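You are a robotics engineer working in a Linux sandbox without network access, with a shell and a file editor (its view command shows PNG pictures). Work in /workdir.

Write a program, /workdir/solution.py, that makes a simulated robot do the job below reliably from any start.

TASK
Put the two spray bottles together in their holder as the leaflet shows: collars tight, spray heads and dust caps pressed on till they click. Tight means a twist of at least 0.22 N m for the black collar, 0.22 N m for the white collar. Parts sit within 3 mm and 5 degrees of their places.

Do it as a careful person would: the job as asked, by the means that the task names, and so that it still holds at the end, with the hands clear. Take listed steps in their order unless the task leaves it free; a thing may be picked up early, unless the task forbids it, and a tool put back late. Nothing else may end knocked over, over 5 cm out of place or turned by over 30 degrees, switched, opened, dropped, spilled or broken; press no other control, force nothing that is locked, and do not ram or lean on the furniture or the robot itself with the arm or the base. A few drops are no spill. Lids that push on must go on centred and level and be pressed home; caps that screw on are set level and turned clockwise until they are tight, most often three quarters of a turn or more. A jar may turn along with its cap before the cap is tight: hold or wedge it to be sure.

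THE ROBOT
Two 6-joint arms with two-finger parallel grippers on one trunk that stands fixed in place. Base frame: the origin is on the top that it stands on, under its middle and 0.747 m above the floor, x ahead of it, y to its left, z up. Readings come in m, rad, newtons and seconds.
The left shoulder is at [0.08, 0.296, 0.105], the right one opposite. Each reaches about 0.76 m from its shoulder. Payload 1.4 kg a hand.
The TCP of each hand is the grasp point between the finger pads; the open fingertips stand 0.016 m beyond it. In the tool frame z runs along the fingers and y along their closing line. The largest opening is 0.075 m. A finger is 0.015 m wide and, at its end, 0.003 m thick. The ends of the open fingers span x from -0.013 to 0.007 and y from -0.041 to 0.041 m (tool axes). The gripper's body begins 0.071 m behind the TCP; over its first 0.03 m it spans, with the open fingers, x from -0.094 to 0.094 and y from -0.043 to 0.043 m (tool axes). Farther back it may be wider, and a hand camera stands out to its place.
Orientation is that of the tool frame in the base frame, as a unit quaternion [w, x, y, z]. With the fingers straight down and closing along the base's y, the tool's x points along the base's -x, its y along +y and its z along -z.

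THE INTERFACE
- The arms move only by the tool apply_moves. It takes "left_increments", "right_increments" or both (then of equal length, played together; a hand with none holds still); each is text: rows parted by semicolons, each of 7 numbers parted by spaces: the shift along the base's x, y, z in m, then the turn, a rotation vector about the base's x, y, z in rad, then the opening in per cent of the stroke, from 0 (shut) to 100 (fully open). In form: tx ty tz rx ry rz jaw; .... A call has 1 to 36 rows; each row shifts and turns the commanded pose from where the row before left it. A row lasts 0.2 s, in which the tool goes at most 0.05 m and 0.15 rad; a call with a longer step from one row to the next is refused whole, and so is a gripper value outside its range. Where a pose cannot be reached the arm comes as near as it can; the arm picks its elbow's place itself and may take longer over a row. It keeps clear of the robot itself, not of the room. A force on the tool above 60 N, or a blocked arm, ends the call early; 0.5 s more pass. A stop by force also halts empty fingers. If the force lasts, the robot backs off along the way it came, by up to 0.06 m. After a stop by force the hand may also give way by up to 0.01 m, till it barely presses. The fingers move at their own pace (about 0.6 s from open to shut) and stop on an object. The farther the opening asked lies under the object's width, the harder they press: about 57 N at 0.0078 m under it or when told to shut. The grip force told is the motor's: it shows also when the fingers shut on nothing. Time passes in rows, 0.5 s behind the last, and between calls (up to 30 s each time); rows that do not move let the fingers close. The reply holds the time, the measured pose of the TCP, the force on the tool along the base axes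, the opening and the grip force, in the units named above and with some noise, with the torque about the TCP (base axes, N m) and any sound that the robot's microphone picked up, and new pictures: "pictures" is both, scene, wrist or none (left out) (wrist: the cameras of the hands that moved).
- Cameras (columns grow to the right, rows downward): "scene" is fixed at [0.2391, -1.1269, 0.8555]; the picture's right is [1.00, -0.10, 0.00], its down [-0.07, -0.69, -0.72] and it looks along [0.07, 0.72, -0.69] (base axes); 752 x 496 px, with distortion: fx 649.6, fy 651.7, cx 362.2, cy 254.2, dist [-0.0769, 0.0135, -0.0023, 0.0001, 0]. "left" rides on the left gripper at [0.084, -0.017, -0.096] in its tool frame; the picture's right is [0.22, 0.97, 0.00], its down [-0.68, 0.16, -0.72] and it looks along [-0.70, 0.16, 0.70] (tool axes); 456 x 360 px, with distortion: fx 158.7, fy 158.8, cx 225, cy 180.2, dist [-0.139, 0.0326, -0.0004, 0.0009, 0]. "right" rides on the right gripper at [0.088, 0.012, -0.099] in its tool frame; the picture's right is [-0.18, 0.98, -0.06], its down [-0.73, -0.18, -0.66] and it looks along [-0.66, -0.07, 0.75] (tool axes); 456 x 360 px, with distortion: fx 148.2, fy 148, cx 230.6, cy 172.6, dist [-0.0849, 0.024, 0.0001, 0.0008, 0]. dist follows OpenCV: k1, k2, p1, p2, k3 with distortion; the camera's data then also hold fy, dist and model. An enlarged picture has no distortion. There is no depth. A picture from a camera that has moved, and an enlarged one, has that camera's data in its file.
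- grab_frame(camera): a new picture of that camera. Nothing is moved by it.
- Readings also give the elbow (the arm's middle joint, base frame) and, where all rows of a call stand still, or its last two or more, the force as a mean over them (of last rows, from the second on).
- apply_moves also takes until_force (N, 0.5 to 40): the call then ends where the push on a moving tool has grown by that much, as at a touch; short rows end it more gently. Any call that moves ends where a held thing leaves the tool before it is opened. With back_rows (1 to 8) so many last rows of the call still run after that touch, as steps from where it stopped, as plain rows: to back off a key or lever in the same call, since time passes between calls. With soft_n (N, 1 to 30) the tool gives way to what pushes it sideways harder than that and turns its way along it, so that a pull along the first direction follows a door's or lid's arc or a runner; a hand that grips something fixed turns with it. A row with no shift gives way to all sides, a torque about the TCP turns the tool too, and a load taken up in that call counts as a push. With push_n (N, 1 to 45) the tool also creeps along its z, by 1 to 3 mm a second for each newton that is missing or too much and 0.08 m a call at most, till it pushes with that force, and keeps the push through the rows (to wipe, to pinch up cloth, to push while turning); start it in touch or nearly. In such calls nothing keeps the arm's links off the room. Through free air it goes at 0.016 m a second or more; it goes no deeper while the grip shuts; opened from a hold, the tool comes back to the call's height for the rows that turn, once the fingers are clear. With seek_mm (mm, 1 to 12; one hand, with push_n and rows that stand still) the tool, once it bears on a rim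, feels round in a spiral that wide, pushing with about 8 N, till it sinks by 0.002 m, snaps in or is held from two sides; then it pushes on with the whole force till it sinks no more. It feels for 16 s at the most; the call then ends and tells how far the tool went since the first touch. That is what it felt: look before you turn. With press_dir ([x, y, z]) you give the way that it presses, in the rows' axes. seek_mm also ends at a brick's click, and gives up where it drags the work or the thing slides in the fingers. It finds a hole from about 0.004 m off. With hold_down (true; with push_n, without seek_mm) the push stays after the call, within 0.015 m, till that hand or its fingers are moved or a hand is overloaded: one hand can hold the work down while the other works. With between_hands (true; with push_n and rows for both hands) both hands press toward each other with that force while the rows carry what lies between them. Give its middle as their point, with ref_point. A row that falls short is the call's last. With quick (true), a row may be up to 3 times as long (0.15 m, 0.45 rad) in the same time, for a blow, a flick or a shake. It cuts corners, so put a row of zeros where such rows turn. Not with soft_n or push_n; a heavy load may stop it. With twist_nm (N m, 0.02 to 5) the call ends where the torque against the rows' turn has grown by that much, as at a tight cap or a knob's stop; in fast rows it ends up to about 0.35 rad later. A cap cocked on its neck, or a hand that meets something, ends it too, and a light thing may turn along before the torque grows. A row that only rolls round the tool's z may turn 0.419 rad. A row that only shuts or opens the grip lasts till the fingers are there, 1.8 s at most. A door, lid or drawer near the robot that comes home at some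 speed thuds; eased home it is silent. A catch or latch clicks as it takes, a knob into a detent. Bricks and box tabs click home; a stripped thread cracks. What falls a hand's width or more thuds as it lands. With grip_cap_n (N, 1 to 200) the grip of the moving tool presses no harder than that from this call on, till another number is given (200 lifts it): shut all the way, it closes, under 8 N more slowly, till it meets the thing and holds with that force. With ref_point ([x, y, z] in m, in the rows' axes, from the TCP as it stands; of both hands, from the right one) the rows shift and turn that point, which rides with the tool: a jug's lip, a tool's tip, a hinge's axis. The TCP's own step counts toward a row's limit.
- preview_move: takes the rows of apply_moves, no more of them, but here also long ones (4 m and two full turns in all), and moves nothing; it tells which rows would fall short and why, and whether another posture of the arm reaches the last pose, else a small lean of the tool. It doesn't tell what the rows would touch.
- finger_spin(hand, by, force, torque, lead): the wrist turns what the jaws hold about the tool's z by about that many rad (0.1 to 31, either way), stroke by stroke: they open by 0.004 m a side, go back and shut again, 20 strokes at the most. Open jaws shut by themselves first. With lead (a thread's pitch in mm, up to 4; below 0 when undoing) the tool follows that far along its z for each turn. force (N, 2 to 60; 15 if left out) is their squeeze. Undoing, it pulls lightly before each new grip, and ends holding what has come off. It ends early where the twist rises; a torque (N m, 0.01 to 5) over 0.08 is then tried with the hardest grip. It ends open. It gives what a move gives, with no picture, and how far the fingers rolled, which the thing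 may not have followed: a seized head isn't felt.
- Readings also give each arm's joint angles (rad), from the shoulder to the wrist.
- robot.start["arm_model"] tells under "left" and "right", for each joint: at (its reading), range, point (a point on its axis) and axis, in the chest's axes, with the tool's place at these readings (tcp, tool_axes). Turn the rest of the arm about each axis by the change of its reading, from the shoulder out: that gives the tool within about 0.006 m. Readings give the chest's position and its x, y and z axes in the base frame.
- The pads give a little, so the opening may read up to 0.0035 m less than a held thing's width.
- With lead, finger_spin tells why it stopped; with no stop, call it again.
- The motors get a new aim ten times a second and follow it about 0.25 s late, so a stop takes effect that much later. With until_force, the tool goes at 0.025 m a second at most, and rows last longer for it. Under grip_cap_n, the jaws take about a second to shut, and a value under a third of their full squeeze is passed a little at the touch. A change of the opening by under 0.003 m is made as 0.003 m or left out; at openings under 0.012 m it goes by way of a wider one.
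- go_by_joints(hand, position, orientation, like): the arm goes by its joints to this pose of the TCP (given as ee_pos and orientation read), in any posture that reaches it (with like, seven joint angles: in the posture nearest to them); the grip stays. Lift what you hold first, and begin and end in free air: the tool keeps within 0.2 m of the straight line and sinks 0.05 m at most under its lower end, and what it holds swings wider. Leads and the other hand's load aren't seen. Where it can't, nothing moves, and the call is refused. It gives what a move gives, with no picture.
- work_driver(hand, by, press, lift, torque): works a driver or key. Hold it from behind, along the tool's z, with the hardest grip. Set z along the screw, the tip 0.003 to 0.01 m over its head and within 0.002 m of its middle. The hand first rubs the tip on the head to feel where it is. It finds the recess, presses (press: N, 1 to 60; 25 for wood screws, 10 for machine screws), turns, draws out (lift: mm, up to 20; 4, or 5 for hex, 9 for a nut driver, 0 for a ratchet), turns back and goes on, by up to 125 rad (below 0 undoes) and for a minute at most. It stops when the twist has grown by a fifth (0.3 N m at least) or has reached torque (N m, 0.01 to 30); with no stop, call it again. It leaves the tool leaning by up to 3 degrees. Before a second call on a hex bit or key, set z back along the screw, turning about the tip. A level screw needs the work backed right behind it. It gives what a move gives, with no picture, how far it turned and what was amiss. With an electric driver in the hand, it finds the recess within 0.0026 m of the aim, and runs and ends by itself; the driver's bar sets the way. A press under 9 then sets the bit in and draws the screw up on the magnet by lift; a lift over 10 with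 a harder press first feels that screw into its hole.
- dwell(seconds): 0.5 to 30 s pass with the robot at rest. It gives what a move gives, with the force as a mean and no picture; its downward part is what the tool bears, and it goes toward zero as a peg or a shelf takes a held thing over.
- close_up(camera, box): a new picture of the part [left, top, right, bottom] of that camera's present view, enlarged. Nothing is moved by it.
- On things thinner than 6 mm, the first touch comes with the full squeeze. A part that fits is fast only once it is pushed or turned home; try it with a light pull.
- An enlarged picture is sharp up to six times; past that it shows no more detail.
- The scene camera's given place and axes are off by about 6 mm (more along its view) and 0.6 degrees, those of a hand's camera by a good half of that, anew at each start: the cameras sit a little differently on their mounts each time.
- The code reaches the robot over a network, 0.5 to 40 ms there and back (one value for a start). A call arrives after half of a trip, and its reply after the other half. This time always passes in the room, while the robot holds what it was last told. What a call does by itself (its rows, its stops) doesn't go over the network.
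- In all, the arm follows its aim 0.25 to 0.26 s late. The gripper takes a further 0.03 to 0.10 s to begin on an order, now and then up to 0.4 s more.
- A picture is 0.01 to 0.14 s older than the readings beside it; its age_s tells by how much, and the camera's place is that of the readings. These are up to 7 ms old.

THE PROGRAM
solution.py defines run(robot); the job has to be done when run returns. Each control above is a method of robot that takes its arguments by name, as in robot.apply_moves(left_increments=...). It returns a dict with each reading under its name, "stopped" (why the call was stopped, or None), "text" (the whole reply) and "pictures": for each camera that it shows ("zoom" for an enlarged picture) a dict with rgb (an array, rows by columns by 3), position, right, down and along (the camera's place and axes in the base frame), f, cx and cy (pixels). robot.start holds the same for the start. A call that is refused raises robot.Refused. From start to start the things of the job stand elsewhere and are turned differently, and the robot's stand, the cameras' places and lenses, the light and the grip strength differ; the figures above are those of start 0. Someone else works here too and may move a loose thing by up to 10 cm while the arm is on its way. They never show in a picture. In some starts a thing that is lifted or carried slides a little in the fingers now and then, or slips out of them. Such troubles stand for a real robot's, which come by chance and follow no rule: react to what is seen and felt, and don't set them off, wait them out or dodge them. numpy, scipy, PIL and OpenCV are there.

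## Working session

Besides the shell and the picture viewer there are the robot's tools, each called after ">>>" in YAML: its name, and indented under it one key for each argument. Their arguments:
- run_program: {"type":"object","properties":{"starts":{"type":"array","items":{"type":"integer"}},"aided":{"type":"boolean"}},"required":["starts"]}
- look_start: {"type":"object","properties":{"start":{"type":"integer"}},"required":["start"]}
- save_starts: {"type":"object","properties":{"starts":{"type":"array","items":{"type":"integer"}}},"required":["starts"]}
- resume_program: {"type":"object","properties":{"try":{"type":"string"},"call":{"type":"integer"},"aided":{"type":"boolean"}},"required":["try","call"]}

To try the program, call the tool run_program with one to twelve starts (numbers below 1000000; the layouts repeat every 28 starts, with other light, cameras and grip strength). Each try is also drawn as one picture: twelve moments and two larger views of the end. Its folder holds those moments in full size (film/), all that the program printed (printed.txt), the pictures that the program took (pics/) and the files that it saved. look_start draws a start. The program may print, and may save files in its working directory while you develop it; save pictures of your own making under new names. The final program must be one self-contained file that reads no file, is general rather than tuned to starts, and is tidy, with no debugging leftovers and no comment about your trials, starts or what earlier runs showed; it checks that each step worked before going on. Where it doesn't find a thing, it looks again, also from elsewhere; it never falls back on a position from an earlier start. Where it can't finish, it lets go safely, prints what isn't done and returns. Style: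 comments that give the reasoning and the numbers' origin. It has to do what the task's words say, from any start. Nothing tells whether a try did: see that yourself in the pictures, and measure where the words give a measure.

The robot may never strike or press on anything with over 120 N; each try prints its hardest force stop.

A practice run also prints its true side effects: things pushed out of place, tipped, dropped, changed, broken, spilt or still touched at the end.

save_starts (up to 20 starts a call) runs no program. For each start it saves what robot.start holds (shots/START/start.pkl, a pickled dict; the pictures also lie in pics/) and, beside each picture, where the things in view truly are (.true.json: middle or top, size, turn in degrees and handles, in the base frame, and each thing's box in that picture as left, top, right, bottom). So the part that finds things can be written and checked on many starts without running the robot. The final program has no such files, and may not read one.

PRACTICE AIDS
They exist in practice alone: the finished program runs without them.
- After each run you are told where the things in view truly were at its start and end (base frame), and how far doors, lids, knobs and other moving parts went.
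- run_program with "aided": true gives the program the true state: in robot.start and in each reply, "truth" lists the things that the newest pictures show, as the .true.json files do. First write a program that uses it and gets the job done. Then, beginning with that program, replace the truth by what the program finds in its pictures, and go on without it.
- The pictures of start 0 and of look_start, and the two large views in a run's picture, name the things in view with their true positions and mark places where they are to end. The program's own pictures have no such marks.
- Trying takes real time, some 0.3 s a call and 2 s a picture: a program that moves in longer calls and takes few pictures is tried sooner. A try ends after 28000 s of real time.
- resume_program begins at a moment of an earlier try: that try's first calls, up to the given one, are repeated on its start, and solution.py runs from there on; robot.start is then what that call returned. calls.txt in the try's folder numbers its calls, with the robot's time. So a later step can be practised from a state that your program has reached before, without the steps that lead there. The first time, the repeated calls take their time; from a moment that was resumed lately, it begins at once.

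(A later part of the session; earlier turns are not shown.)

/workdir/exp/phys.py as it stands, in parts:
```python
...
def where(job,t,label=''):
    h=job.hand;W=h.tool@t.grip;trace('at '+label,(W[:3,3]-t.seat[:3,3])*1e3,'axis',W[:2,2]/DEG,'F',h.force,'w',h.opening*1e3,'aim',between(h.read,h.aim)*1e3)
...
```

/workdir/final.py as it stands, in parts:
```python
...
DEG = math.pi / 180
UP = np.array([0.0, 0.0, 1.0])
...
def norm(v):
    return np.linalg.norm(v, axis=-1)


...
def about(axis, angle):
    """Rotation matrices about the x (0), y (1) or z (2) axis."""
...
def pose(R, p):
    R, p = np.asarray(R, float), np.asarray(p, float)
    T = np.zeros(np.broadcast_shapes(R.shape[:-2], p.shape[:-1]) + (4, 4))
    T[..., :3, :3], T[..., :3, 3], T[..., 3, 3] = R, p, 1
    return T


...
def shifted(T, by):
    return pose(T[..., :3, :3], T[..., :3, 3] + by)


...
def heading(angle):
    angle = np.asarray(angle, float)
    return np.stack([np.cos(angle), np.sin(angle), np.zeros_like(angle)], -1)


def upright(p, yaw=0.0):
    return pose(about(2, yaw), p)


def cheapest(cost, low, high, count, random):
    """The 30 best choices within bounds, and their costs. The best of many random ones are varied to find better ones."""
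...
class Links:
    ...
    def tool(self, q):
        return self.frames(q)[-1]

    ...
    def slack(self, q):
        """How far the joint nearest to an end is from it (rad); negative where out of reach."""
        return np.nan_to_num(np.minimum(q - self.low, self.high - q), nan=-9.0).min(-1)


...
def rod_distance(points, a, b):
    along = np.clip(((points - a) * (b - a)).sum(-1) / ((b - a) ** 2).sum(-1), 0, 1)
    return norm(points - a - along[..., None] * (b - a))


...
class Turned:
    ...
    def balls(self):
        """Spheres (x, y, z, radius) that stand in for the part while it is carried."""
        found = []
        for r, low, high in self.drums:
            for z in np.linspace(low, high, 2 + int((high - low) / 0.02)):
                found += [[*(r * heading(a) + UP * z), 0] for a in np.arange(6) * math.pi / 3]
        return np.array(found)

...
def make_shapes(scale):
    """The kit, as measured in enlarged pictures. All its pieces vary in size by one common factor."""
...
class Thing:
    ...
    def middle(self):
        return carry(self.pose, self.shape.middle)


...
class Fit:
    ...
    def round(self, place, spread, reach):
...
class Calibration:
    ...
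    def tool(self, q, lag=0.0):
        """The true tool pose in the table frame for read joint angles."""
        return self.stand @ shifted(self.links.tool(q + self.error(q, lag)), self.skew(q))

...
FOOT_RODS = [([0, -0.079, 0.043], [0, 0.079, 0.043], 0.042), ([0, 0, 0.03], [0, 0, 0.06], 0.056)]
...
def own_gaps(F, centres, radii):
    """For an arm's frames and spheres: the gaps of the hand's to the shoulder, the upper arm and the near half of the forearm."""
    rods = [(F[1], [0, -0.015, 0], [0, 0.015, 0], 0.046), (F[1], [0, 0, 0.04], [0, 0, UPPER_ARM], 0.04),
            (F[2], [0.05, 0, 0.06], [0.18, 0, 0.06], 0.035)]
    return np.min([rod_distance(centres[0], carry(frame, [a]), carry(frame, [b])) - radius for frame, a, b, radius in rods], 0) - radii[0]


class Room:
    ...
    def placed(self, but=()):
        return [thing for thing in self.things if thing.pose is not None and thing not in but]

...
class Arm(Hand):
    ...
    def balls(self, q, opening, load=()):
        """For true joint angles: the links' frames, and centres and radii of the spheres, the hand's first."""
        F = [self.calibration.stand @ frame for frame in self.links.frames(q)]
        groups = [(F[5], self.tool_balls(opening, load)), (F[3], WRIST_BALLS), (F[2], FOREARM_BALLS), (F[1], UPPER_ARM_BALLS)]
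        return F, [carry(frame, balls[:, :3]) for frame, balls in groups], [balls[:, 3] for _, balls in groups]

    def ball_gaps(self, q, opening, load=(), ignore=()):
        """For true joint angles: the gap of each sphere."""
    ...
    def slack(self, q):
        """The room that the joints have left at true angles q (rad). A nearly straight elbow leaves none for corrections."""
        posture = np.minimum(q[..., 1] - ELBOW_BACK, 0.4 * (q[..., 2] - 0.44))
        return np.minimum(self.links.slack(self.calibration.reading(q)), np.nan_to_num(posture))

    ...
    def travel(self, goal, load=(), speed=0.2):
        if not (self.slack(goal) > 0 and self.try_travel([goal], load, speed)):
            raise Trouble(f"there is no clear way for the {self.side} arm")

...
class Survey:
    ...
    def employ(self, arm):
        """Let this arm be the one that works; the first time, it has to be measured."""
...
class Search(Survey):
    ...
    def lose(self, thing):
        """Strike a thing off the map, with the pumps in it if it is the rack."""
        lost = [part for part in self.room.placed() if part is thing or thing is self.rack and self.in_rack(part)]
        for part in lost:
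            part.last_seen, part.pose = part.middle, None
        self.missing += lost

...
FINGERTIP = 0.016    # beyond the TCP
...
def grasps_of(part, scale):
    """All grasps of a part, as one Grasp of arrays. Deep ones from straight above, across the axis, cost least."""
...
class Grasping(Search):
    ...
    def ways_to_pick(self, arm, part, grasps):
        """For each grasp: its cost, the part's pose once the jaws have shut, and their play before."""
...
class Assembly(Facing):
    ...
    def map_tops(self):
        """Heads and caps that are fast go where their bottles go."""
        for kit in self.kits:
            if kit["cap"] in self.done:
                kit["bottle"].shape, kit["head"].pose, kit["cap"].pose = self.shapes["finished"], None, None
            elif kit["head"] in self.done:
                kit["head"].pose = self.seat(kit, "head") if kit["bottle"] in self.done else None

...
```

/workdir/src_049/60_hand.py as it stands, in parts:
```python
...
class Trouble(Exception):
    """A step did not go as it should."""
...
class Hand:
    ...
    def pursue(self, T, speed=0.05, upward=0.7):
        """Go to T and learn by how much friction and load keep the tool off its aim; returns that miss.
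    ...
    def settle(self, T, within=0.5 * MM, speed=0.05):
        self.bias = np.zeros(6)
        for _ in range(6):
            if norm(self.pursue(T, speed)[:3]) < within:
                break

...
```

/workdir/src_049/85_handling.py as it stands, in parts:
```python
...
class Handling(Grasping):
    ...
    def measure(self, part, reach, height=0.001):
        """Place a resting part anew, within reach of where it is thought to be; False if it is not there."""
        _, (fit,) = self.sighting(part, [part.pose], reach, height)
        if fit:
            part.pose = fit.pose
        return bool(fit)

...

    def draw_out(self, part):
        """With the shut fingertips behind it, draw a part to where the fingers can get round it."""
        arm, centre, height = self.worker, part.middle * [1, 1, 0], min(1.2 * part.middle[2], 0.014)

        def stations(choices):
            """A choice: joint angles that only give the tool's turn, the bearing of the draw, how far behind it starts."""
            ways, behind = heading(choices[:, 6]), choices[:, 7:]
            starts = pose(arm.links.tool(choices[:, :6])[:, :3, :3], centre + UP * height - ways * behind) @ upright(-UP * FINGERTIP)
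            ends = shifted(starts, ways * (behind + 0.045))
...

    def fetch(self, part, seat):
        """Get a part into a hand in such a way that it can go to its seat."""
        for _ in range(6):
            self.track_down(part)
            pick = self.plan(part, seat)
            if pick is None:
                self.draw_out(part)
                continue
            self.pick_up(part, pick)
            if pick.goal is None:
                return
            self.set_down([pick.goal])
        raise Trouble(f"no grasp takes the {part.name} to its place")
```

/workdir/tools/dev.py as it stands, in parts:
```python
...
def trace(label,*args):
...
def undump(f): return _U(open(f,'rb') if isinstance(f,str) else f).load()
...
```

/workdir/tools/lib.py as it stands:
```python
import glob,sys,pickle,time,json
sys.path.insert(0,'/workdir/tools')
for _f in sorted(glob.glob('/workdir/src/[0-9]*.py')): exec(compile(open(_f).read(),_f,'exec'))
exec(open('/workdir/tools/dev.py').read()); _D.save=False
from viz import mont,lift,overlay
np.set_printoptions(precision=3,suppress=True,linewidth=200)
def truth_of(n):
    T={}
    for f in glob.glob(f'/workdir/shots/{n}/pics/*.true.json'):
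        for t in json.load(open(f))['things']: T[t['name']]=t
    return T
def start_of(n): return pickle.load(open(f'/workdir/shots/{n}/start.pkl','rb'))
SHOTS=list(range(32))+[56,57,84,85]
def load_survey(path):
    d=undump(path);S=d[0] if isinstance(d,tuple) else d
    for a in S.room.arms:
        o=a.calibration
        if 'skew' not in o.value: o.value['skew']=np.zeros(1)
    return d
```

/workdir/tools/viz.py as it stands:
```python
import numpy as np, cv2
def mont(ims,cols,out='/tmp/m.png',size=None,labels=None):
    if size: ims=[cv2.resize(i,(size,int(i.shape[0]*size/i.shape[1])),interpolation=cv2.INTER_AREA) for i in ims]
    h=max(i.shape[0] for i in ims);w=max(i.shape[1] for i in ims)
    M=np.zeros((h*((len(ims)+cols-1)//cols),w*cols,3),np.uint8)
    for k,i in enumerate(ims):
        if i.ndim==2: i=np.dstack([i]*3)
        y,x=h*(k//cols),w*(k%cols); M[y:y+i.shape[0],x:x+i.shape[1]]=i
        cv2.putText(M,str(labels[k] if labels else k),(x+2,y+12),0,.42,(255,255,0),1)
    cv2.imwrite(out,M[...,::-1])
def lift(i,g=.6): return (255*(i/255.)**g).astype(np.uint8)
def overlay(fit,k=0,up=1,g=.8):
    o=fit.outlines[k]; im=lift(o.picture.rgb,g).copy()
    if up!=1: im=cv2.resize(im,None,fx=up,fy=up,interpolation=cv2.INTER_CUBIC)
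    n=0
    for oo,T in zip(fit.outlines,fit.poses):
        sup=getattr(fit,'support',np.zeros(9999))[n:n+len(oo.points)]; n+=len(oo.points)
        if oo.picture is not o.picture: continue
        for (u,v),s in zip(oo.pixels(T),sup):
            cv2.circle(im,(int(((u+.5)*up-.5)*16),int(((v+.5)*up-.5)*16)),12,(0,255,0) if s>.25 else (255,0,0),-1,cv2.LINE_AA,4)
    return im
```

```bash
cd /workdir && d=runs/049_start248407; sed -n '860,1100p' $d/calls.txt | cut -c1-75 | awk '{printf "%s | ", $0} NR%3==0{print ""}' | sed -E 's/ +/ /g' | head -90 | cut -c1-230; ls $d/pics/*.png | xargs -n1 basename | sort -n | awk -F_ '$1>=880' | tr '\n' ' '
```

```text
860 1088.0 s close_up | 861 1092.1 s apply_moves | 862 1092.1 s close_up | 
863 1104.4 s apply_moves | 864 1108.7 s apply_moves | 865 1108.7 s close_up | 
866 1110.0 s apply_moves | 867 1110.9 s apply_moves | 868 1111.8 s apply_moves | 
869 1111.8 s close_up | 870 1113.0 s apply_moves | 871 1114.0 s apply_moves | 
872 1114.9 s apply_moves | 873 1116.4 s apply_moves | 874 1116.4 s close_up | 
875 1118.3 s apply_moves | 876 1122.8 s apply_moves | 877 1122.8 s close_up | 
878 1123.1 s close_up | 879 1123.3 s close_up | 880 1124.3 s apply_moves | 
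881 1125.2 s apply_moves | 882 1126.2 s apply_moves | 883 1127.1 s apply_moves | 
884 1128.0 s apply_moves | 885 1128.9 s apply_moves | 886 1129.9 s apply_moves | 
887 1130.8 s apply_moves | 888 1131.7 s apply_moves | 889 1132.6 s apply_moves | 
890 1133.6 s apply_moves | 891 1134.5 s apply_moves | 892 1135.4 s apply_moves | 
893 1136.3 s apply_moves | 894 1137.2 s apply_moves | 895 1138.2 s apply_moves | 
896 1139.1 s apply_moves | 897 1140.0 s apply_moves | 898 1141.0 s apply_moves | 
899 1141.9 s apply_moves | 900 1142.8 s apply_moves | 901 1143.7 s apply_moves | 
902 1144.7 s apply_moves | 903 1145.6 s apply_moves | 904 1145.6 s close_up | 
905 1147.0 s apply_moves | 906 1147.0 s close_up | 907 1148.0 s apply_moves | 
908 1149.0 s apply_moves | 909 1149.9 s apply_moves | 910 1150.8 s apply_moves | 
911 1151.7 s apply_moves | 912 1152.7 s apply_moves | 913 1153.6 s apply_moves | 
914 1154.5 s apply_moves | 915 1155.4 s apply_moves | 916 1156.4 s apply_moves | 
917 1157.3 s apply_moves | 918 1158.2 s apply_moves | 919 1159.1 s apply_moves | 
920 1160.1 s apply_moves | 921 1161.0 s apply_moves | 922 1161.9 s apply_moves | 
923 1161.9 s close_up | 924 1163.2 s apply_moves | 925 1164.1 s apply_moves | 
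926 1165.6 s apply_moves | 927 1170.8 s apply_moves | 928 1174.7 s apply_moves | 
929 1174.8 s close_up | 930 1176.0 s apply_moves | 931 1176.9 s apply_moves | 
932 1177.8 s apply_moves | 933 1178.8 s apply_moves | 934 1179.7 s apply_moves | 
935 1180.6 s apply_moves | 936 1181.5 s apply_moves | 937 1182.5 s apply_moves | 
938 1183.4 s apply_moves | 939 1184.3 s apply_moves | 940 1185.2 s apply_moves | 
941 1186.1 s apply_moves | 942 1187.1 s apply_moves | 943 1188.0 s apply_moves | 
944 1188.9 s apply_moves | 945 1189.8 s apply_moves | 946 1190.8 s apply_moves | 
947 1192.3 s apply_moves | 948 1193.2 s apply_moves | 949 1194.3 s apply_moves | 
950 1198.7 s apply_moves | 951 1198.7 s close_up | 952 1201.8 s apply_moves | 
953 1201.9 s close_up | 954 1208.7 s apply_moves | 955 1208.8 s close_up | 
956 1210.0 s apply_moves | 957 1210.9 s apply_moves | 958 1211.8 s apply_moves | 
959 1211.8 s close_up | 960 1214.9 s apply_moves | 961 1214.9 s close_up | 
962 1215.0 s close_up | 963 1217.1 s apply_moves | 964 1217.1 s close_up | 
965 1219.5 s apply_moves | 966 1222.2 s apply_moves | 967 1222.2 s grab_frame | 
968 1222.5 s close_up | 969 1222.9 s close_up | 970 1223.4 s close_up | 
971 1223.7 s close_up | 972 1227.8 s apply_moves | 973 1227.9 s close_up | 
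974 1236.3 s apply_moves | 975 1236.3 s close_up | 976 1242.6 s apply_moves | 
977 1242.6 s close_up | 978 1242.7 s close_up | 979 1244.4 s apply_moves | 
980 1250.3 s apply_moves | 981 1250.3 s grab_frame | 982 1250.5 s close_up | 
983 1251.0 s close_up | 984 1257.3 s apply_moves | 985 1257.3 s close_up | 
986 1263.8 s apply_moves | 987 1263.8 s close_up | 988 1270.5 s apply_moves | 
989 1270.5 s close_up | 990 1270.6 s close_up | 991 1272.3 s apply_moves | 
992 1277.6 s apply_moves | 993 1277.6 s grab_frame | 994 1277.8 s close_up | 
995 1281.7 s apply_moves | 996 1281.7 s close_up | 997 1287.5 s apply_moves | 
998 1287.5 s close_up | 999 1293.7 s apply_moves | 1000 1293.7 s close_up | 
1001 1293.9 s close_up | 1002 1295.6 s apply_moves | 1003 1299.1 s apply_moves | 
1004 1299.1 s grab_frame | 1005 1299.3 s close_up | 1006 1300.1 s close_up | 
1007 1300.6 s close_up | 1008 1301.1 s close_up | 1009 1307.4 s apply_moves | 
1010 1307.5 s close_up | 1011 1314.7 s apply_moves | 1012 1314.8 s close_up | 
1013 1322.2 s apply_moves | 1014 1322.9 s go_by_joints | 1015 1325.5 s apply_moves | 
1016 1325.6 s close_up | 1017 1325.7 s close_up | 1018 1327.8 s apply_moves | 
1019 1327.8 s close_up | 1020 1331.6 s apply_moves | 1021 1331.6 s close_up | 
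1022 1341.3 s apply_moves | 1023 1342.3 s apply_moves | 1024 1343.2 s apply_moves | 
1025 1344.9 s apply_moves | 1026 1345.8 s apply_moves | 1027 1348.0 s apply_moves | 
1028 1349.1 s apply_moves | 1029 1349.8 s go_by_joints | 1030 1353.0 s apply_moves | 
1031 1353.0 s close_up | 1032 1357.3 s apply_moves | 1033 1357.3 s close_up | 
1034 1365.7 s apply_moves | 1035 1365.8 s close_up | 1036 1365.9 s close_up | 
1037 1367.7 s apply_moves | 1038 1371.2 s apply_moves | 1039 1371.2 s grab_frame | 
1040 1371.5 s close_up | 1041 1377.5 s apply_moves | 1042 1377.5 s close_up | 
1043 1383.2 s apply_moves | 1044 1383.2 s close_up | 1045 1390.9 s apply_moves | 
1046 1390.9 s close_up | 1047 1391.1 s close_up | 1048 1392.7 s apply_moves | 
1049 1395.8 s apply_moves | 1050 1395.8 s grab_frame | 1051 1396.0 s close_up | 
1052 1396.5 s close_up | 1053 1397.0 s close_up | 1054 1403.6 s apply_moves | 
1055 1403.6 s close_up | 1056 1410.2 s apply_moves | 1057 1410.2 s close_up | 
1058 1418.2 s apply_moves | 1059 1418.3 s close_up | 1060 1418.4 s close_up | 
1061 1420.1 s apply_moves | 1062 1423.6 s apply_moves | 1063 1423.6 s grab_frame | 
1064 1423.8 s close_up | 1065 1431.1 s apply_moves | 1066 1431.1 s close_up | 
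1067 1437.6 s apply_moves | 1068 1437.6 s close_up | 1069 1445.0 s apply_moves | 
1070 1445.0 s close_up | 1071 1445.1 s close_up | 1072 1448.3 s apply_moves | 
1073 1448.3 s close_up | 1074 1452.1 s apply_moves | 1075 1452.1 s close_up | 
1076 1453.6 s apply_moves | 1077 1454.5 s apply_moves | 1078 1454.5 s close_up | 
1079 1456.2 s apply_moves | 1080 1457.1 s apply_moves | 1081 1458.0 s apply_moves | 
1082 1459.0 s apply_moves | 1083 1459.9 s apply_moves | 1084 1460.8 s apply_moves | 
1085 1462.3 s apply_moves | 1086 1462.3 s close_up | 1087 1466.3 s apply_moves | 
1088 1467.2 s apply_moves | 1089 1468.3 s apply_moves | 1090 1470.5 s apply_moves | 
1091 1473.4 s apply_moves | 1092 1473.4 s close_up | 1093 1473.6 s close_up | 
1094 1473.8 s close_up | 1095 1475.5 s apply_moves | 1096 1477.1 s apply_moves | 
881_zoom.png 883_zoom.png 885_zoom.png 889_zoom.png 896_zoom.png 906_zoom.png 907_zoom.png 911_right.png 912_zoom.png 913_zoom.png 914_zoom.png 916_zoom.png 918_zoom.png 921_zoom.png 925_zoom.png 930_zoom.png 933_zoom.png 934_zoom.png 935_zoom.png 961_zoom.png 963_zoom.png 980_zoom.png 986_zoom.png 1009_zoom.png 1011_zoom.png 1013_zoom.png 1017_zoom.png 1019_zoom.png 1020_zoom.png 1022_zoom.png 1025_right.png 1026_zoom.png 1027_zoom.png 1028_zoom.png 1029_zoom.png 1031_zoom.png 1033_zoom.png 1035_zoom.png 1036_zoom.png 1040_right.png 1041_zoom.png 1042_zoom.png 1044_zoom.png 1046_zoom.png 1048_zoom.png 1049_zoom.png 1052_right.png 1053_zoom.png 1055_zoom.png 1057_zoom.png 1059_zoom.png 1060_zoom.png 1063_right.png 1064_zoom.png 1065_zoom.png 1066_zoom.png 1067_zoom.png 1069_zoom.png 1071_zoom.png 1076_zoom.png 1077_zoom.png 1079_zoom.png 1081_zoom.png 1092_zoom.png 1094_zoom.png 1096_zoom.png 1097_zoom.png 1100_right.png 1101_zoom.png 1103_zoom.png 1105_zoom.png 1107_zoom.png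 1108_zoom.png 1112_right.png 1113_zoom.png 1114_zoom.png 1115_zoom.png 1117_zoom.png 1119_zoom.png 1121_zoom.png 1122_zoom.png 1125_right.png 1126_zoom.png 1128_zoom.png 1130_zoom.png 1132_zoom.png 1133_zoom.png 1135_zoom.png 1137_zoom.png 1140_zoom.png 1148_zoom.png 1155_zoom.png 1156_zoom.png 1157_zoom.png 
```

```bash
cd /workdir && python - <<'EOF'
import cv2,numpy as np
d='runs/049_start248407/pics/'
names='1009_zoom 1011_zoom 1013_zoom 1017_zoom 1019_zoom 1022_zoom 1025_right 1031_zoom 1033_zoom 1040_right 1079_zoom 1081_zoom'.split()
ims=[]
for n in names:
    im=cv2.imread(d+n+'.png');im=cv2.resize(im,(320,270));cv2.putText(im,n,(4,16),0,0.55,(0,255,255),2);ims.append(im)
cv2.imwrite('pics/m.png',np.vstack([np.hstack(ims[i:i+4]) for i in range(0,12,4)]))
EOF
```

```text
(no output)
```

View /workdir/pics/m.png

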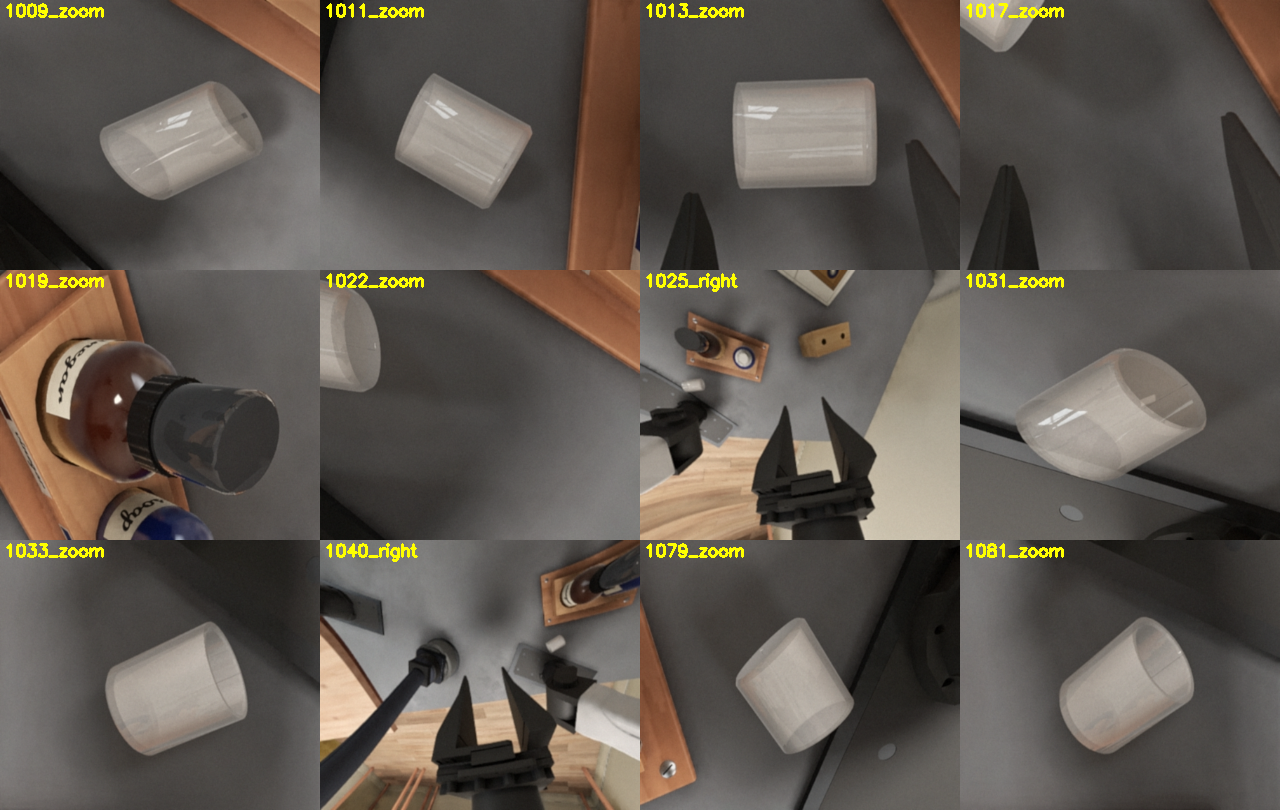

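```bash
cd /workdir && for d in runs/0[34]*; do n=${d##*start}; if [ $((n%28)) -eq 19 ]; then echo $d $(ls $d | grep ck_cap1 | tr '\n' ' '); fi; done; grep -n "def cheapest" -A16 src/*.py | cut -d- -f3- ; grep -n "def employ" -A14 src/*.py | cut -d- -f3-; grep -n "def park" -A22 src/*.py | cut -d- -f3-; sed -n 175,277p src/70_planner.py
```

```text
runs/034_start159 ck_cap1_1001.pkl ck_cap1_911.pkl ck_cap1_934.pkl ck_cap1_956.pkl ck_cap1_980.pkl
runs/041_start271 ck_cap1_847.pkl ck_cap1_854.pkl
runs/046_start383 ck_cap1_968.pkl ck_cap1_992.pkl
runs/049_start248407
src/10_geometry.py:104:def cheapest(cost, low, high, count, random):
    """The 30 best choices within bounds, and their costs. The best of many random ones are varied to find better ones."""
    spread, best = np.subtract(high, low) / 2, np.add([high], [low]) / 2
    for shrink in (1, 0.3, 0.2, 0.1):
        varied = random.choice(best, count) + shrink * random.uniform(-spread, spread, (count, len(spread)))
        tried = np.vstack([best, np.clip(varied, low, high)])
        costs = cost(tried)
        order = np.argsort(costs)[:30]
        best = tried[order]
    return best, costs[order]


src/80_survey.py:186:    def employ(self, arm):
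        """Let this arm be the one that works; the first time, it has to be measured."""
        if arm is self.worker:
            return
        self.park(self.worker)
        if len(arm.calibration.hand_views) < 6:
            for views, far in ((3, 0.55), (6, 0.45), (9, 0.4)):
                self.sight_fingers(arm)
                self.sight_holder(arm, views, 0.45 * far, far)
        self.worker, self.helper = arm, self.worker


src/80_survey.py:174:    def park(self, arm):
        """Fold an arm up, as far as may be from where the other one works."""
        q = self.random.uniform([-2.4, -0.6, 1.0, 0.3, 1.4, -0.2], [2.4, 0.5, 2.0, 1.45, 1.7, 0.2], (1500, 6))
        q = q[(arm.slack(q) > 0.05) & (arm.ball_gaps(q, arm.opening).min(-1) > 0.03) & (arm.links.tool(q)[:, 2, 3] > 0.2)]
        other = next(other for other in self.room.arms if other is not arm)
        work = [self.holder.middle] + [thing.middle for thing in self.room.placed() if thing.kind in self.shapes]
        near = np.exp([[-rod_distance(link * [1, 1, 0], other.links.foot, place).min(-1) / 0.07
                        for link in arm.balls(q, arm.opening)[1]] for place in work])
        in_the_way = (3 * near[0] + near.max(0)).sum(0)    # every way leads to the holder, so that counts most
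        if not arm.try_travel(q[np.argsort(0.03 * norm(q - arm.joints) + in_the_way)][::4]):
            raise Trouble(f"the {arm.side} arm cannot get out of the way")

    def employ(self, arm):
        """Let this arm be the one that works; the first time, it has to be measured."""
        if arm is self.worker:
            return
        self.park(self.worker)
        if len(arm.calibration.hand_views) < 6:
            for views, far in ((3, 0.55), (6, 0.45), (9, 0.4)):
                self.sight_fingers(arm)
                self.sight_holder(arm, views, 0.45 * far, far)
        self.worker, self.helper = arm, self.worker


    def route(self, start, goal, opening, load, margin):
        """Waypoints (true joint angles) between which the joints may move evenly, or None."""
        ends, random = np.array([start, goal]), self.random
        end_gaps = self.ball_gaps(ends, opening, load)

        def advance(a, b):
            """How far the arm gets from a towards b, and whether that is all the way."""
            way = np.linspace(a, b, 3 + int(np.abs(b - a).max() / 0.03))
            # Next to either end a sphere may be as close as it is there; the demand grows on the way.
            away = np.abs(way[1:, None] - ends).max(-1)
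            needed = np.minimum((end_gaps - MM + 1.2 * margin * away[..., None]).min(1), margin)
            clear = (self.ball_gaps(way[1:], opening, load) > needed).all(-1)
            return (b, True) if clear.all() else (way[int(0.8 * clear.argmin())], False)

        def search():
            """Grow a tree of ways from each end until they meet."""
            trees = [[[start]], [[goal]]]
            for number in range(400):
                spread = random.uniform(0.1, min(0.3 + 0.01 * number, 1))
                target = (start + random.beta(0.6, 0.6) * (goal - start)
                          + spread * (random.normal(size=6) * [0.7, 0.7, 0.7, 0.7, 0.4, 0.7] - [0, 0.5, 0.3, 0, 0, 0]))
                if self.slack(target) < 0.02:
                    continue
                for tree in trees[::1 if number % 2 else -1]:
                    nearest = min(tree, key=lambda way: norm(way[-1] - target))
                    target, met = advance(nearest[-1], target)
                    tree.append(nearest + [target])
                if met:
                    return trees[0][-1] + trees[1][-1][-2::-1]
            return None

        if advance(start, goal)[1]:
            return [start, goal]
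        ways = [way for way in (search(), search(), search()) if way]
        if not ways:
            return None
        way = min(ways, key=lambda way: norm(np.diff(way, axis=0)).sum())
        for _ in range(25):
            i, j = np.sort(random.choice(len(way) - 1, 2, replace=False))
            a, b = (way[k] + random.uniform() * (way[k + 1] - way[k]) for k in (i, j))
            if advance(a, b)[1]:
                way = way[:i + 1] + [a, b] + way[j + 1:]
        return way

    def timed(self, waypoints, speed):
        """Joint angles row by row: speed (m/s) at the tool at most, eased at both ends."""
        fine = np.vstack([np.linspace(a, b, 40) for a, b in zip(waypoints, waypoints[1:])])
        tools = self.links.tool(fine)
        steps = between(tools[:-1], tools[1:])
        rows = np.max([norm(steps[:, :3]) / (speed * ROW_SECONDS), norm(steps[:, 3:]) / 0.14,
                       np.abs(np.diff(fine, axis=0)).max(1) / 0.16], 0)
        clock = np.concatenate([[0], np.cumsum(rows + 1e-9)])
        pace = np.array([0.3, 0.7] + [1.0] * max(math.ceil(clock[-1] - 2), 0) + [0.7, 0.3])
        return np.column_stack([np.interp(np.cumsum(pace) / pace.sum() * clock[-1], clock, joint) for joint in fine.T])

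    def sweep(self, waypoints, speed):
        if (np.abs(between(self.aim, self.read)) > 2 * MOST_BIAS).any():    # in free air the tool should be at its aim
            self.renew_aim()
        self.follow(self.timed(waypoints, speed))

    def try_travel(self, goals, load=(), speed=0.2):
        """Go to the first of a few goals (true joint angles) to which there is a clear way; False if none."""
        for margin in (0.025, 0.012):
            for goal in goals[:3]:
                way = self.route(self.joints, goal, max(self.opening, self.asked_opening), load, margin)
                if way:
                    trace("margin", margin) if margin < 0.02 else None
                    self.sweep(way, speed)
                    return True
        return False

    def travel(self, goal, load=(), speed=0.2):
        if not (self.slack(goal) > 0 and self.try_travel([goal], load, speed)):
            raise Trouble(f"there is no clear way for the {self.side} arm")

    def rise(self, height):
        """Take the TCP straight up, which needs no map. The tool tips outward as far as the wrist demands."""
        T, tips = self.tool, np.linspace(0, 1.2, 61)
        tipped = rot(np.outer(tips, heading(self.joints[0] - math.pi / 2))) @ T[:3, :3]

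        def way_up(aside):
            way = []
            for step in [aside / 2 + UP * 0.002] + [aside + UP * up for up in np.arange(0.005, max(height - T[2, 3], 0) + 0.03, 0.02)]:
                q = self.calibration.joints(pose(tipped, T[:3, 3] + step))
                way += list(q[(self.slack(q) > 0.02) & (tips >= step[2])][:1])
            return way

        def clearance(way, ignore=()):
            _, centres, radii = self.balls(np.array(way), self.opening)
            gaps = self.room.gaps(centres[0].reshape(-1, 3), [self, *ignore]).reshape(len(way), -1) - radii[0]
            return gaps.min(1)

        # The leaflet overhangs, so a hand right beside it steps aside first.
        asides = [np.zeros(3)] + [far * heading(k * math.pi / 4) for far in (0.015, 0.03) for k in range(8)]
        ways = list(filter(None, map(way_up, asides)))
        if not ways:
            raise Trouble(f"the {self.side} hand cannot go up")
        if clearance(ways[0], [thing for thing in self.room.things if thing.kind != "leaflet"]).min() < 0.03:
            ways.sort(key=lambda way: np.exp(-clearance(way) / 0.005).mean())
        self.sweep([self.joints] + ways[0], 0.12)

    def viewpoints(self, target, near, far, margin=0.02):
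```

```bash
cd /workdir && cat > exp/nearfoot.py <<'EOF'
exec(open('/workdir/tools/lib.py').read())
import io,contextlib
S=undump('/workdir/runs/046_start383/ck_cap1_968.pkl');S.shapes=make_shapes(S.scale);S.held=None
S.done|={S.kits[0]['cap'],S.kits[0]['head'],S.kits[1]['head']};S.map_tops()
cap=S.kits[1]['cap'];print([ (t.name,t.middle) for t in S.room.placed()])
def best_draw(self,arm,part,n=3000):
    centre, height = part.middle * [1, 1, 0], min(1.2 * part.middle[2], 0.014)
    others=[self.worker]*(arm is not self.worker)
    def stations(choices):
        ways, behind = heading(choices[:, 6]), choices[:, 7:]
        starts = pose(arm.links.tool(choices[:, :6])[:, :3, :3], centre + UP * height - ways * behind) @ upright(-UP * FINGERTIP)
        ends = shifted(starts, ways * (behind + 0.045))
        return np.array([shifted(starts, UP * 0.025), starts, ends, shifted(ends, UP * 0.025 - ways * 0.006)])
    def cost(choices):
        tools, ways = stations(choices), heading(choices[:, 6])
        room = np.min([self.room.gaps(centre + UP * 0.005 + ways * far, [part, *self.room.arms]) for far in (0.02, 0.04, 0.06)], 0)
        total = (np.abs(norm(centre + ways * 0.06 - self.worker.links.foot) - 0.33) - np.minimum(room, 0.04) + choices[:, 7]
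                 + 0.03 * tools[0, :, 2, 2] + 0.02 * np.abs((tools[0, :, :3, 0] * ways).sum(1)))
        joints = [arm.calibration.joints(T) for T in tools]
        able = (room > part.shape.radius) & (np.min([arm.slack(q) for q in joints], 0) > 0.04)
        for number, q in enumerate(joints):
            gaps = arm.ball_gaps(q[able], 0.002, ignore=[part] * (number > 1)+others)
            total[able] += 2 * norm(np.maximum(0.025 - gaps, 0)) + 10 * (gaps.min(-1) < 0.003) * (1 - 100 * gaps.min(-1))
        return np.where(able, total, np.inf)
    bearing = math.atan2(*(centre - arm.links.foot)[1::-1])
    best, costs = cheapest(cost, [bearing - 0.6, 0, 1.4, 0.6, 0.9, -2, -math.pi, 0.012],[bearing + 0.6, 0, 3.1, 0.6, 2.2, 2, math.pi, 0.045], n, self.random)
    T=stations(best)[:,0];q=arm.calibration.joints(T);F,c,r=arm.balls(q,0.002)
    rod=min((rod_distance(c[0],S.worker.links.foot+a,S.worker.links.foot+b)-rr-r[0]).min() for a,b,rr in FOOT_RODS)
    return '%5.2f dir%4.0f rod%3.0f own%3.0f z%s'%(costs[0],best[0,6]/DEG,rod*1e3,own_gaps(F,c,r).min()*1e3,T[0,:3,2].round(1))
if __name__=='__main__':
  for x,y,b in [(0.121,-0.279,-123),(0.121,-0.279,-33),(0.115,-0.30,90),(0.13,-0.30,90),(0.14,-0.28,45),(0.12,-0.24,70),(0.12,-0.21,70),(0.12,-0.34,70),(0.12,-0.38,70),(0.14,-0.33,20),(0.14,-0.24,20)]:
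    cap.pose=upright([x,y,0],b*DEG)@shifted(pose(about(1,math.pi/2),[0,0,0]),[-cap.shape.middle[2],0,cap.shape.radius])
    with contextlib.redirect_stdout(io.StringIO()):
        g=grasps_of(cap,S.scale);p=['%.1f'%S.ways_to_pick(a,cap,g)[0].min() for a in (S.worker,S.helper)]
    print(x,y,b,p,'| R',best_draw(S,S.worker,cap),'| L',best_draw(S,S.helper,cap))
EOF
timeout 560 python exp/nearfoot.py
```

```text
[('mast', array([0.  , 0.  , 0.05])), ('left foot', array([0.06 , 0.3  , 0.072])), ('right foot', array([ 0.06 , -0.3  ,  0.072])), ('holder', array([ 0.237, -0.278,  0.012])), ('leaflet', array([ 0.489, -0.122,  0.135])), ('amber bottle', array([ 0.221, -0.25 ,  0.072])), ('blue bottle', array([ 0.254, -0.306,  0.066])), ('white head', array([ 0.254, -0.306,  0.124])), ('clear cap', array([ 0.16 , -0.308,  0.014])), ('rack', array([ 0.435, -0.407,  0.042]))]
0.121 -0.279 -123 ['inf', 'inf'] | R 15.61 dir  70 rod-10 own  1 z[-0.4  0.5 -0.8] | L  0.56 dir -83 rod  1 own 48 z[-0.2 -0.7 -0.7]
0.121 -0.279 -33 ['inf', 'inf'] | R 12.29 dir -98 rod -2 own  0 z[-0.5  0.4 -0.8] | L  0.55 dir -82 rod  1 own 46 z[-0.2 -0.6 -0.7]
0.115 -0.3 90 ['inf', 'inf'] | R  7.77 dir  82 rod  3 own  2 z[-0.5  0.4 -0.8] | L  0.65 dir -86 rod -4 own 48 z[-0.3 -0.7 -0.7]
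0.13 -0.3 90 ['2.5', 'inf'] | R  0.48 dir -96 rod 15 own  4 z[-0.4  0.3 -0.9] | L  0.47 dir -81 rod  2 own 49 z[-0.2 -0.7 -0.7]
0.14 -0.28 45 ['inf', 'inf'] | R  8.97 dir-111 rod  7 own  1 z[-0.2  0.5 -0.9] | L  0.44 dir -77 rod  6 own 45 z[-0.  -0.6 -0.8]
0.12 -0.24 70 ['1.9', '1.0'] | R  0.44 dir -79 rod 10 own  6 z[-0.2 -0.5 -0.9] | L  0.49 dir -82 rod 10 own 51 z[-0.2 -0.7 -0.7]
0.12 -0.21 70 ['0.8', '0.8'] | R  0.29 dir 106 rod 16 own  9 z[ 0.  -0.5 -0.9] | L  0.30 dir 107 rod 11 own 44 z[-0.4 -0.4 -0.8]
0.12 -0.34 70 ['inf', 'inf'] | R  0.43 dir  75 rod  6 own  9 z[-0.3  0.3 -0.9] | L 10.97 dir -77 rod -9 own 51 z[-0.2 -0.8 -0.6]
0.12 -0.38 70 ['1.4', 'inf'] | R  0.31 dir-102 rod 15 own  6 z[-0.1  0.5 -0.9] | L 43.03 dir  87 rod-13 own 52 z[-0.3 -0.8 -0.5]
0.14 -0.33 20 ['0.1', 'inf'] | R  0.34 dir  72 rod 19 own  9 z[-0.2  0.4 -0.9] | L  0.45 dir -76 rod  3 own 49 z[-0.1 -0.8 -0.6]
0.14 -0.24 20 ['inf', 'inf'] | R  0.36 dir -73 rod  7 own  6 z[ 0.1 -0.5 -0.9] | L  0.35 dir  99 rod  4 own 50 z[-0.3 -0.5 -0.8]
```

```bash
cd /workdir && python - <<'EOF'
s=open('src/85_handling.py').read()
a=s.index('    def draw_out(self, part):');b=s.index('    def fetch(self, part, seat):')
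new='''    def best_draw(self, arm, part):
        """How an arm can best draw a part along the table: the cost, and the tool's poses from above the start to clear of the end."""
        centre, height = part.middle * [1, 1, 0], min(1.2 * part.middle[2], 0.014)

        def stations(choices):
            """A choice: joint angles that only give the tool's turn, the bearing of the draw, how far behind it starts."""
            ways, behind = heading(choices[:, 6]), choices[:, 7:]
            starts = pose(arm.links.tool(choices[:, :6])[:, :3, :3], centre + UP * height - ways * behind) @ upright(-UP * FINGERTIP)
            ends = shifted(starts, ways * (behind + 0.045))
            return np.array([shifted(starts, UP * 0.025), starts, ends, shifted(ends, UP * 0.025 - ways * 0.006)])

        def cost(choices):
            """Low where the part ends in the open, at a handy distance from the worker. Above 5 where the arm cannot do it."""
            tools, ways = stations(choices), heading(choices[:, 6])
            room = np.min([self.room.gaps(centre + UP * 0.005 + ways * far, [part, *self.room.arms]) for far in (0.02, 0.04, 0.06)], 0)
            total = (np.abs(norm(centre + ways * 0.06 - self.worker.links.foot) - 0.33) - np.minimum(room, 0.04) + choices[:, 7]
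                     + 0.03 * tools[0, :, 2, 2] + 0.02 * np.abs((tools[0, :, :3, 0] * ways).sum(1)))
            joints = [arm.calibration.joints(T) for T in tools]
            able = (room > part.shape.radius) & (np.min([arm.slack(q) for q in joints], 0) > 0.04)
            for number, q in enumerate(joints):
                gaps = arm.ball_gaps(q[able], 0.002, ignore=[self.worker] + [part] * (number > 1))    # the worker would make room first
                total[able] += 2 * norm(np.maximum(0.025 - gaps, 0)) + 10 * (gaps.min(-1) < 0.003) * (1 - 100 * gaps.min(-1))
            return np.where(able, total, np.inf)

        bearing = math.atan2(*(centre - arm.links.foot)[1::-1])
        best, costs = cheapest(cost, [bearing - 0.6, 0, 1.4, 0.6, 0.9, -2, -math.pi, 0.012],
                               [bearing + 0.6, 0, 3.1, 0.6, 2.2, 2, math.pi, 0.045], 3000, self.random)
        trace("draw", arm.side, costs[0], best[0])
        return costs[0], stations(best)[:, 0]

    def draw_out(self, part):
        """With the shut fingertips behind it, draw a part to where the fingers can get round it.

        Right at the worker's own foot only the helper may have the room, so every third try begins with that arm.
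        """
        for arm in (self.worker, self.helper)[::1 if self.tries[part] % 3 else -1]:
            cost, way = self.best_draw(arm, part)
            if cost < 5:
                break
        else:
            self.lose(part)    # it may be something else, after all
            raise Trouble(f"the fingers cannot get at the {part.name}")
        self.employ(arm)
        arm.asked_opening, planned_at = 0.002, part.middle
        arm.travel(arm.calibration.joints(way[0]))
        self.measure(part, 0.008)    # as this arm sees it from here, so that its errors cancel
        above, start, end, clear = shifted(way, part.middle - planned_at)
        arm.settle(above, 0.001)
        for T in (start, start, shifted(start, (end - start)[:3, 3] / 2), end, clear):
            arm.pursue(T, 0.03)
        self.lose(part)

'''
open('src/85_handling.py','w').write(s[:a]+new+s[b:])
EOF
sed -n '/    def follow/,/    def descend/p' src/60_hand.py; cat exp/cont.py; cat tools/build.py; python tools/build.py exp/full.py
```

```text
    def follow(self, true_joints):
        if not np.isfinite(true_joints).all():
            raise Trouble("a pose is out of reach")
        reply = self.play(self.steps_through(true_joints) + [np.zeros(6)])
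        if reply["stopped"]:
            raise Trouble(f"the arm was stopped on its way ({reply['stopped']})")

    def joints_for(self, T):
        q = self.calibration.joints(T)
        if not self.links.slack(self.calibration.reading(q)) > -0.01:
            raise Trouble("a pose is out of reach")
        return q

    def step_to(self, T):
        """The step from the present aim to the one that brings the tool to T."""
        return between(self.aim, self.links.tool(self.calibration.reading(self.joints_for(T))))

    def glide(self, step, speed=0.08, **options):
        count = math.ceil(max(norm(step[:3]) / (speed * ROW_SECONDS), norm(step[3:]) / 0.1, 1))
        return self.play([step / count] * count + [np.zeros(6)], **options)

    def line(self, T, speed=0.08, **options):
        return self.glide(self.step_to(T), speed, **options)

    def pursue(self, T, speed=0.05, upward=0.7):
        """Go to T and learn by how much friction and load keep the tool off its aim; returns that miss.

        upward: the share of the miss in height that is learnt; none, where something may be in the way.
        """
        reply = self.line(nudged(T, self.bias), speed)
        if reply["stopped"]:
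            raise Trouble(f"the arm was stopped ({reply['stopped']})")
        miss = between(self.tool, T)
        self.bias = np.clip(self.bias + miss * [0.7, 0.7, upward, 0.4, 0.4, 0.4], -MOST_BIAS, MOST_BIAS)
        return miss

    def settle(self, T, within=0.5 * MM, speed=0.05):
        self.bias = np.zeros(6)
        for _ in range(6):
            if norm(self.pursue(T, speed)[:3]) < within:
                break

    def descend(self, T, height):
@guarded
def run(robot):
    S=restore(robot);S.assemble();S.free_hand();print(sorted(p.name for p in S.done))
import sys,glob,base64,zlib,re
# build.py [extra.py] [run label]
s=''.join(open(f).read() for f in sorted(glob.glob('/workdir/src/[0-9]*.py')))+open('/workdir/tools/dev.py').read()
if len(sys.argv)>3:
    run,label=sys.argv[2:4]
    call=int(re.search(r'CHECKPOINT %s (\d+)'%label,open(f'/workdir/runs/{run}/printed.txt').read()).group(1))
    s+='_CK=%r\n_CALL=%d\n'%(base64.b64encode(zlib.compress(open(f'/workdir/runs/{run}/ck_{label}.pkl','rb').read())),call);print('call',call)
else: s+='_CK=None\n'
s+=open(sys.argv[1]).read()
open('/workdir/solution.py','w').write(s);compile(s,'solution.py','exec')
```

>>> run_program:
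  starts: [248407]
  aided: true

```text
start 248407: the program ran to its end; ended at 1588 s after 1299 calls; force stops 0; side effects: none; picture: runs/050_start248407/film.png
truly, at the start (base frame, m): amber glass bottle middle [0.313, -0.251, 0.041], turned 149.0 degrees; black spray pump middle [0.405, -0.395, 0.056], turned 62.0 degrees; blue glass bottle middle [0.071, -0.143, 0.041], turned -124.0 degrees; white spray pump middle [0.458, -0.418, 0.056], turned -49.0 degrees; black collar middle [0.397, -0.217, 0.006], turned -106.0 degrees; black spray head middle [0.254, -0.464, 0.003], turned 118.0 degrees; grey dust cap middle [0.157, -0.415, 0.009], turned 100.0 degrees; white collar middle [0.337, -0.629, 0.006], turned 11.0 degrees; white spray head middle [0.288, -0.098, 0.003], turned 56.0 degrees; clear dust cap middle [0.158, -0.308, 0.009], turned -2.0 degrees; pump rack middle [0.431, -0.407, 0.04], turned -24.0 degrees; leaflet middle [0.489, -0.122, 0.132], turned -58.0 degrees
truly, at the end (base frame, m): amber glass bottle middle [0.217, -0.25, 0.049], turned -60.0 degrees; blue glass bottle middle [0.251, -0.305, 0.049], turned -60.0 degrees; white spray pump middle [0.251, -0.305, 0.066], turned -132.0 degrees; black collar middle [0.217, -0.25, 0.095], turned 60.0 degrees; grey dust cap middle [0.217, -0.25, 0.116], turned -171.0 degrees; white collar middle [0.251, -0.305, 0.095], turned -175.0 degrees; white spray head middle [0.251, -0.305, 0.12], turned 126.0 degrees; clear dust cap middle [0.251, -0.305, 0.116], turned -146.0 degrees; pump rack middle [0.431, -0.407, 0.04], turned -24.0 degrees; leaflet middle [0.489, -0.122, 0.132], turned -58.0 degrees
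```

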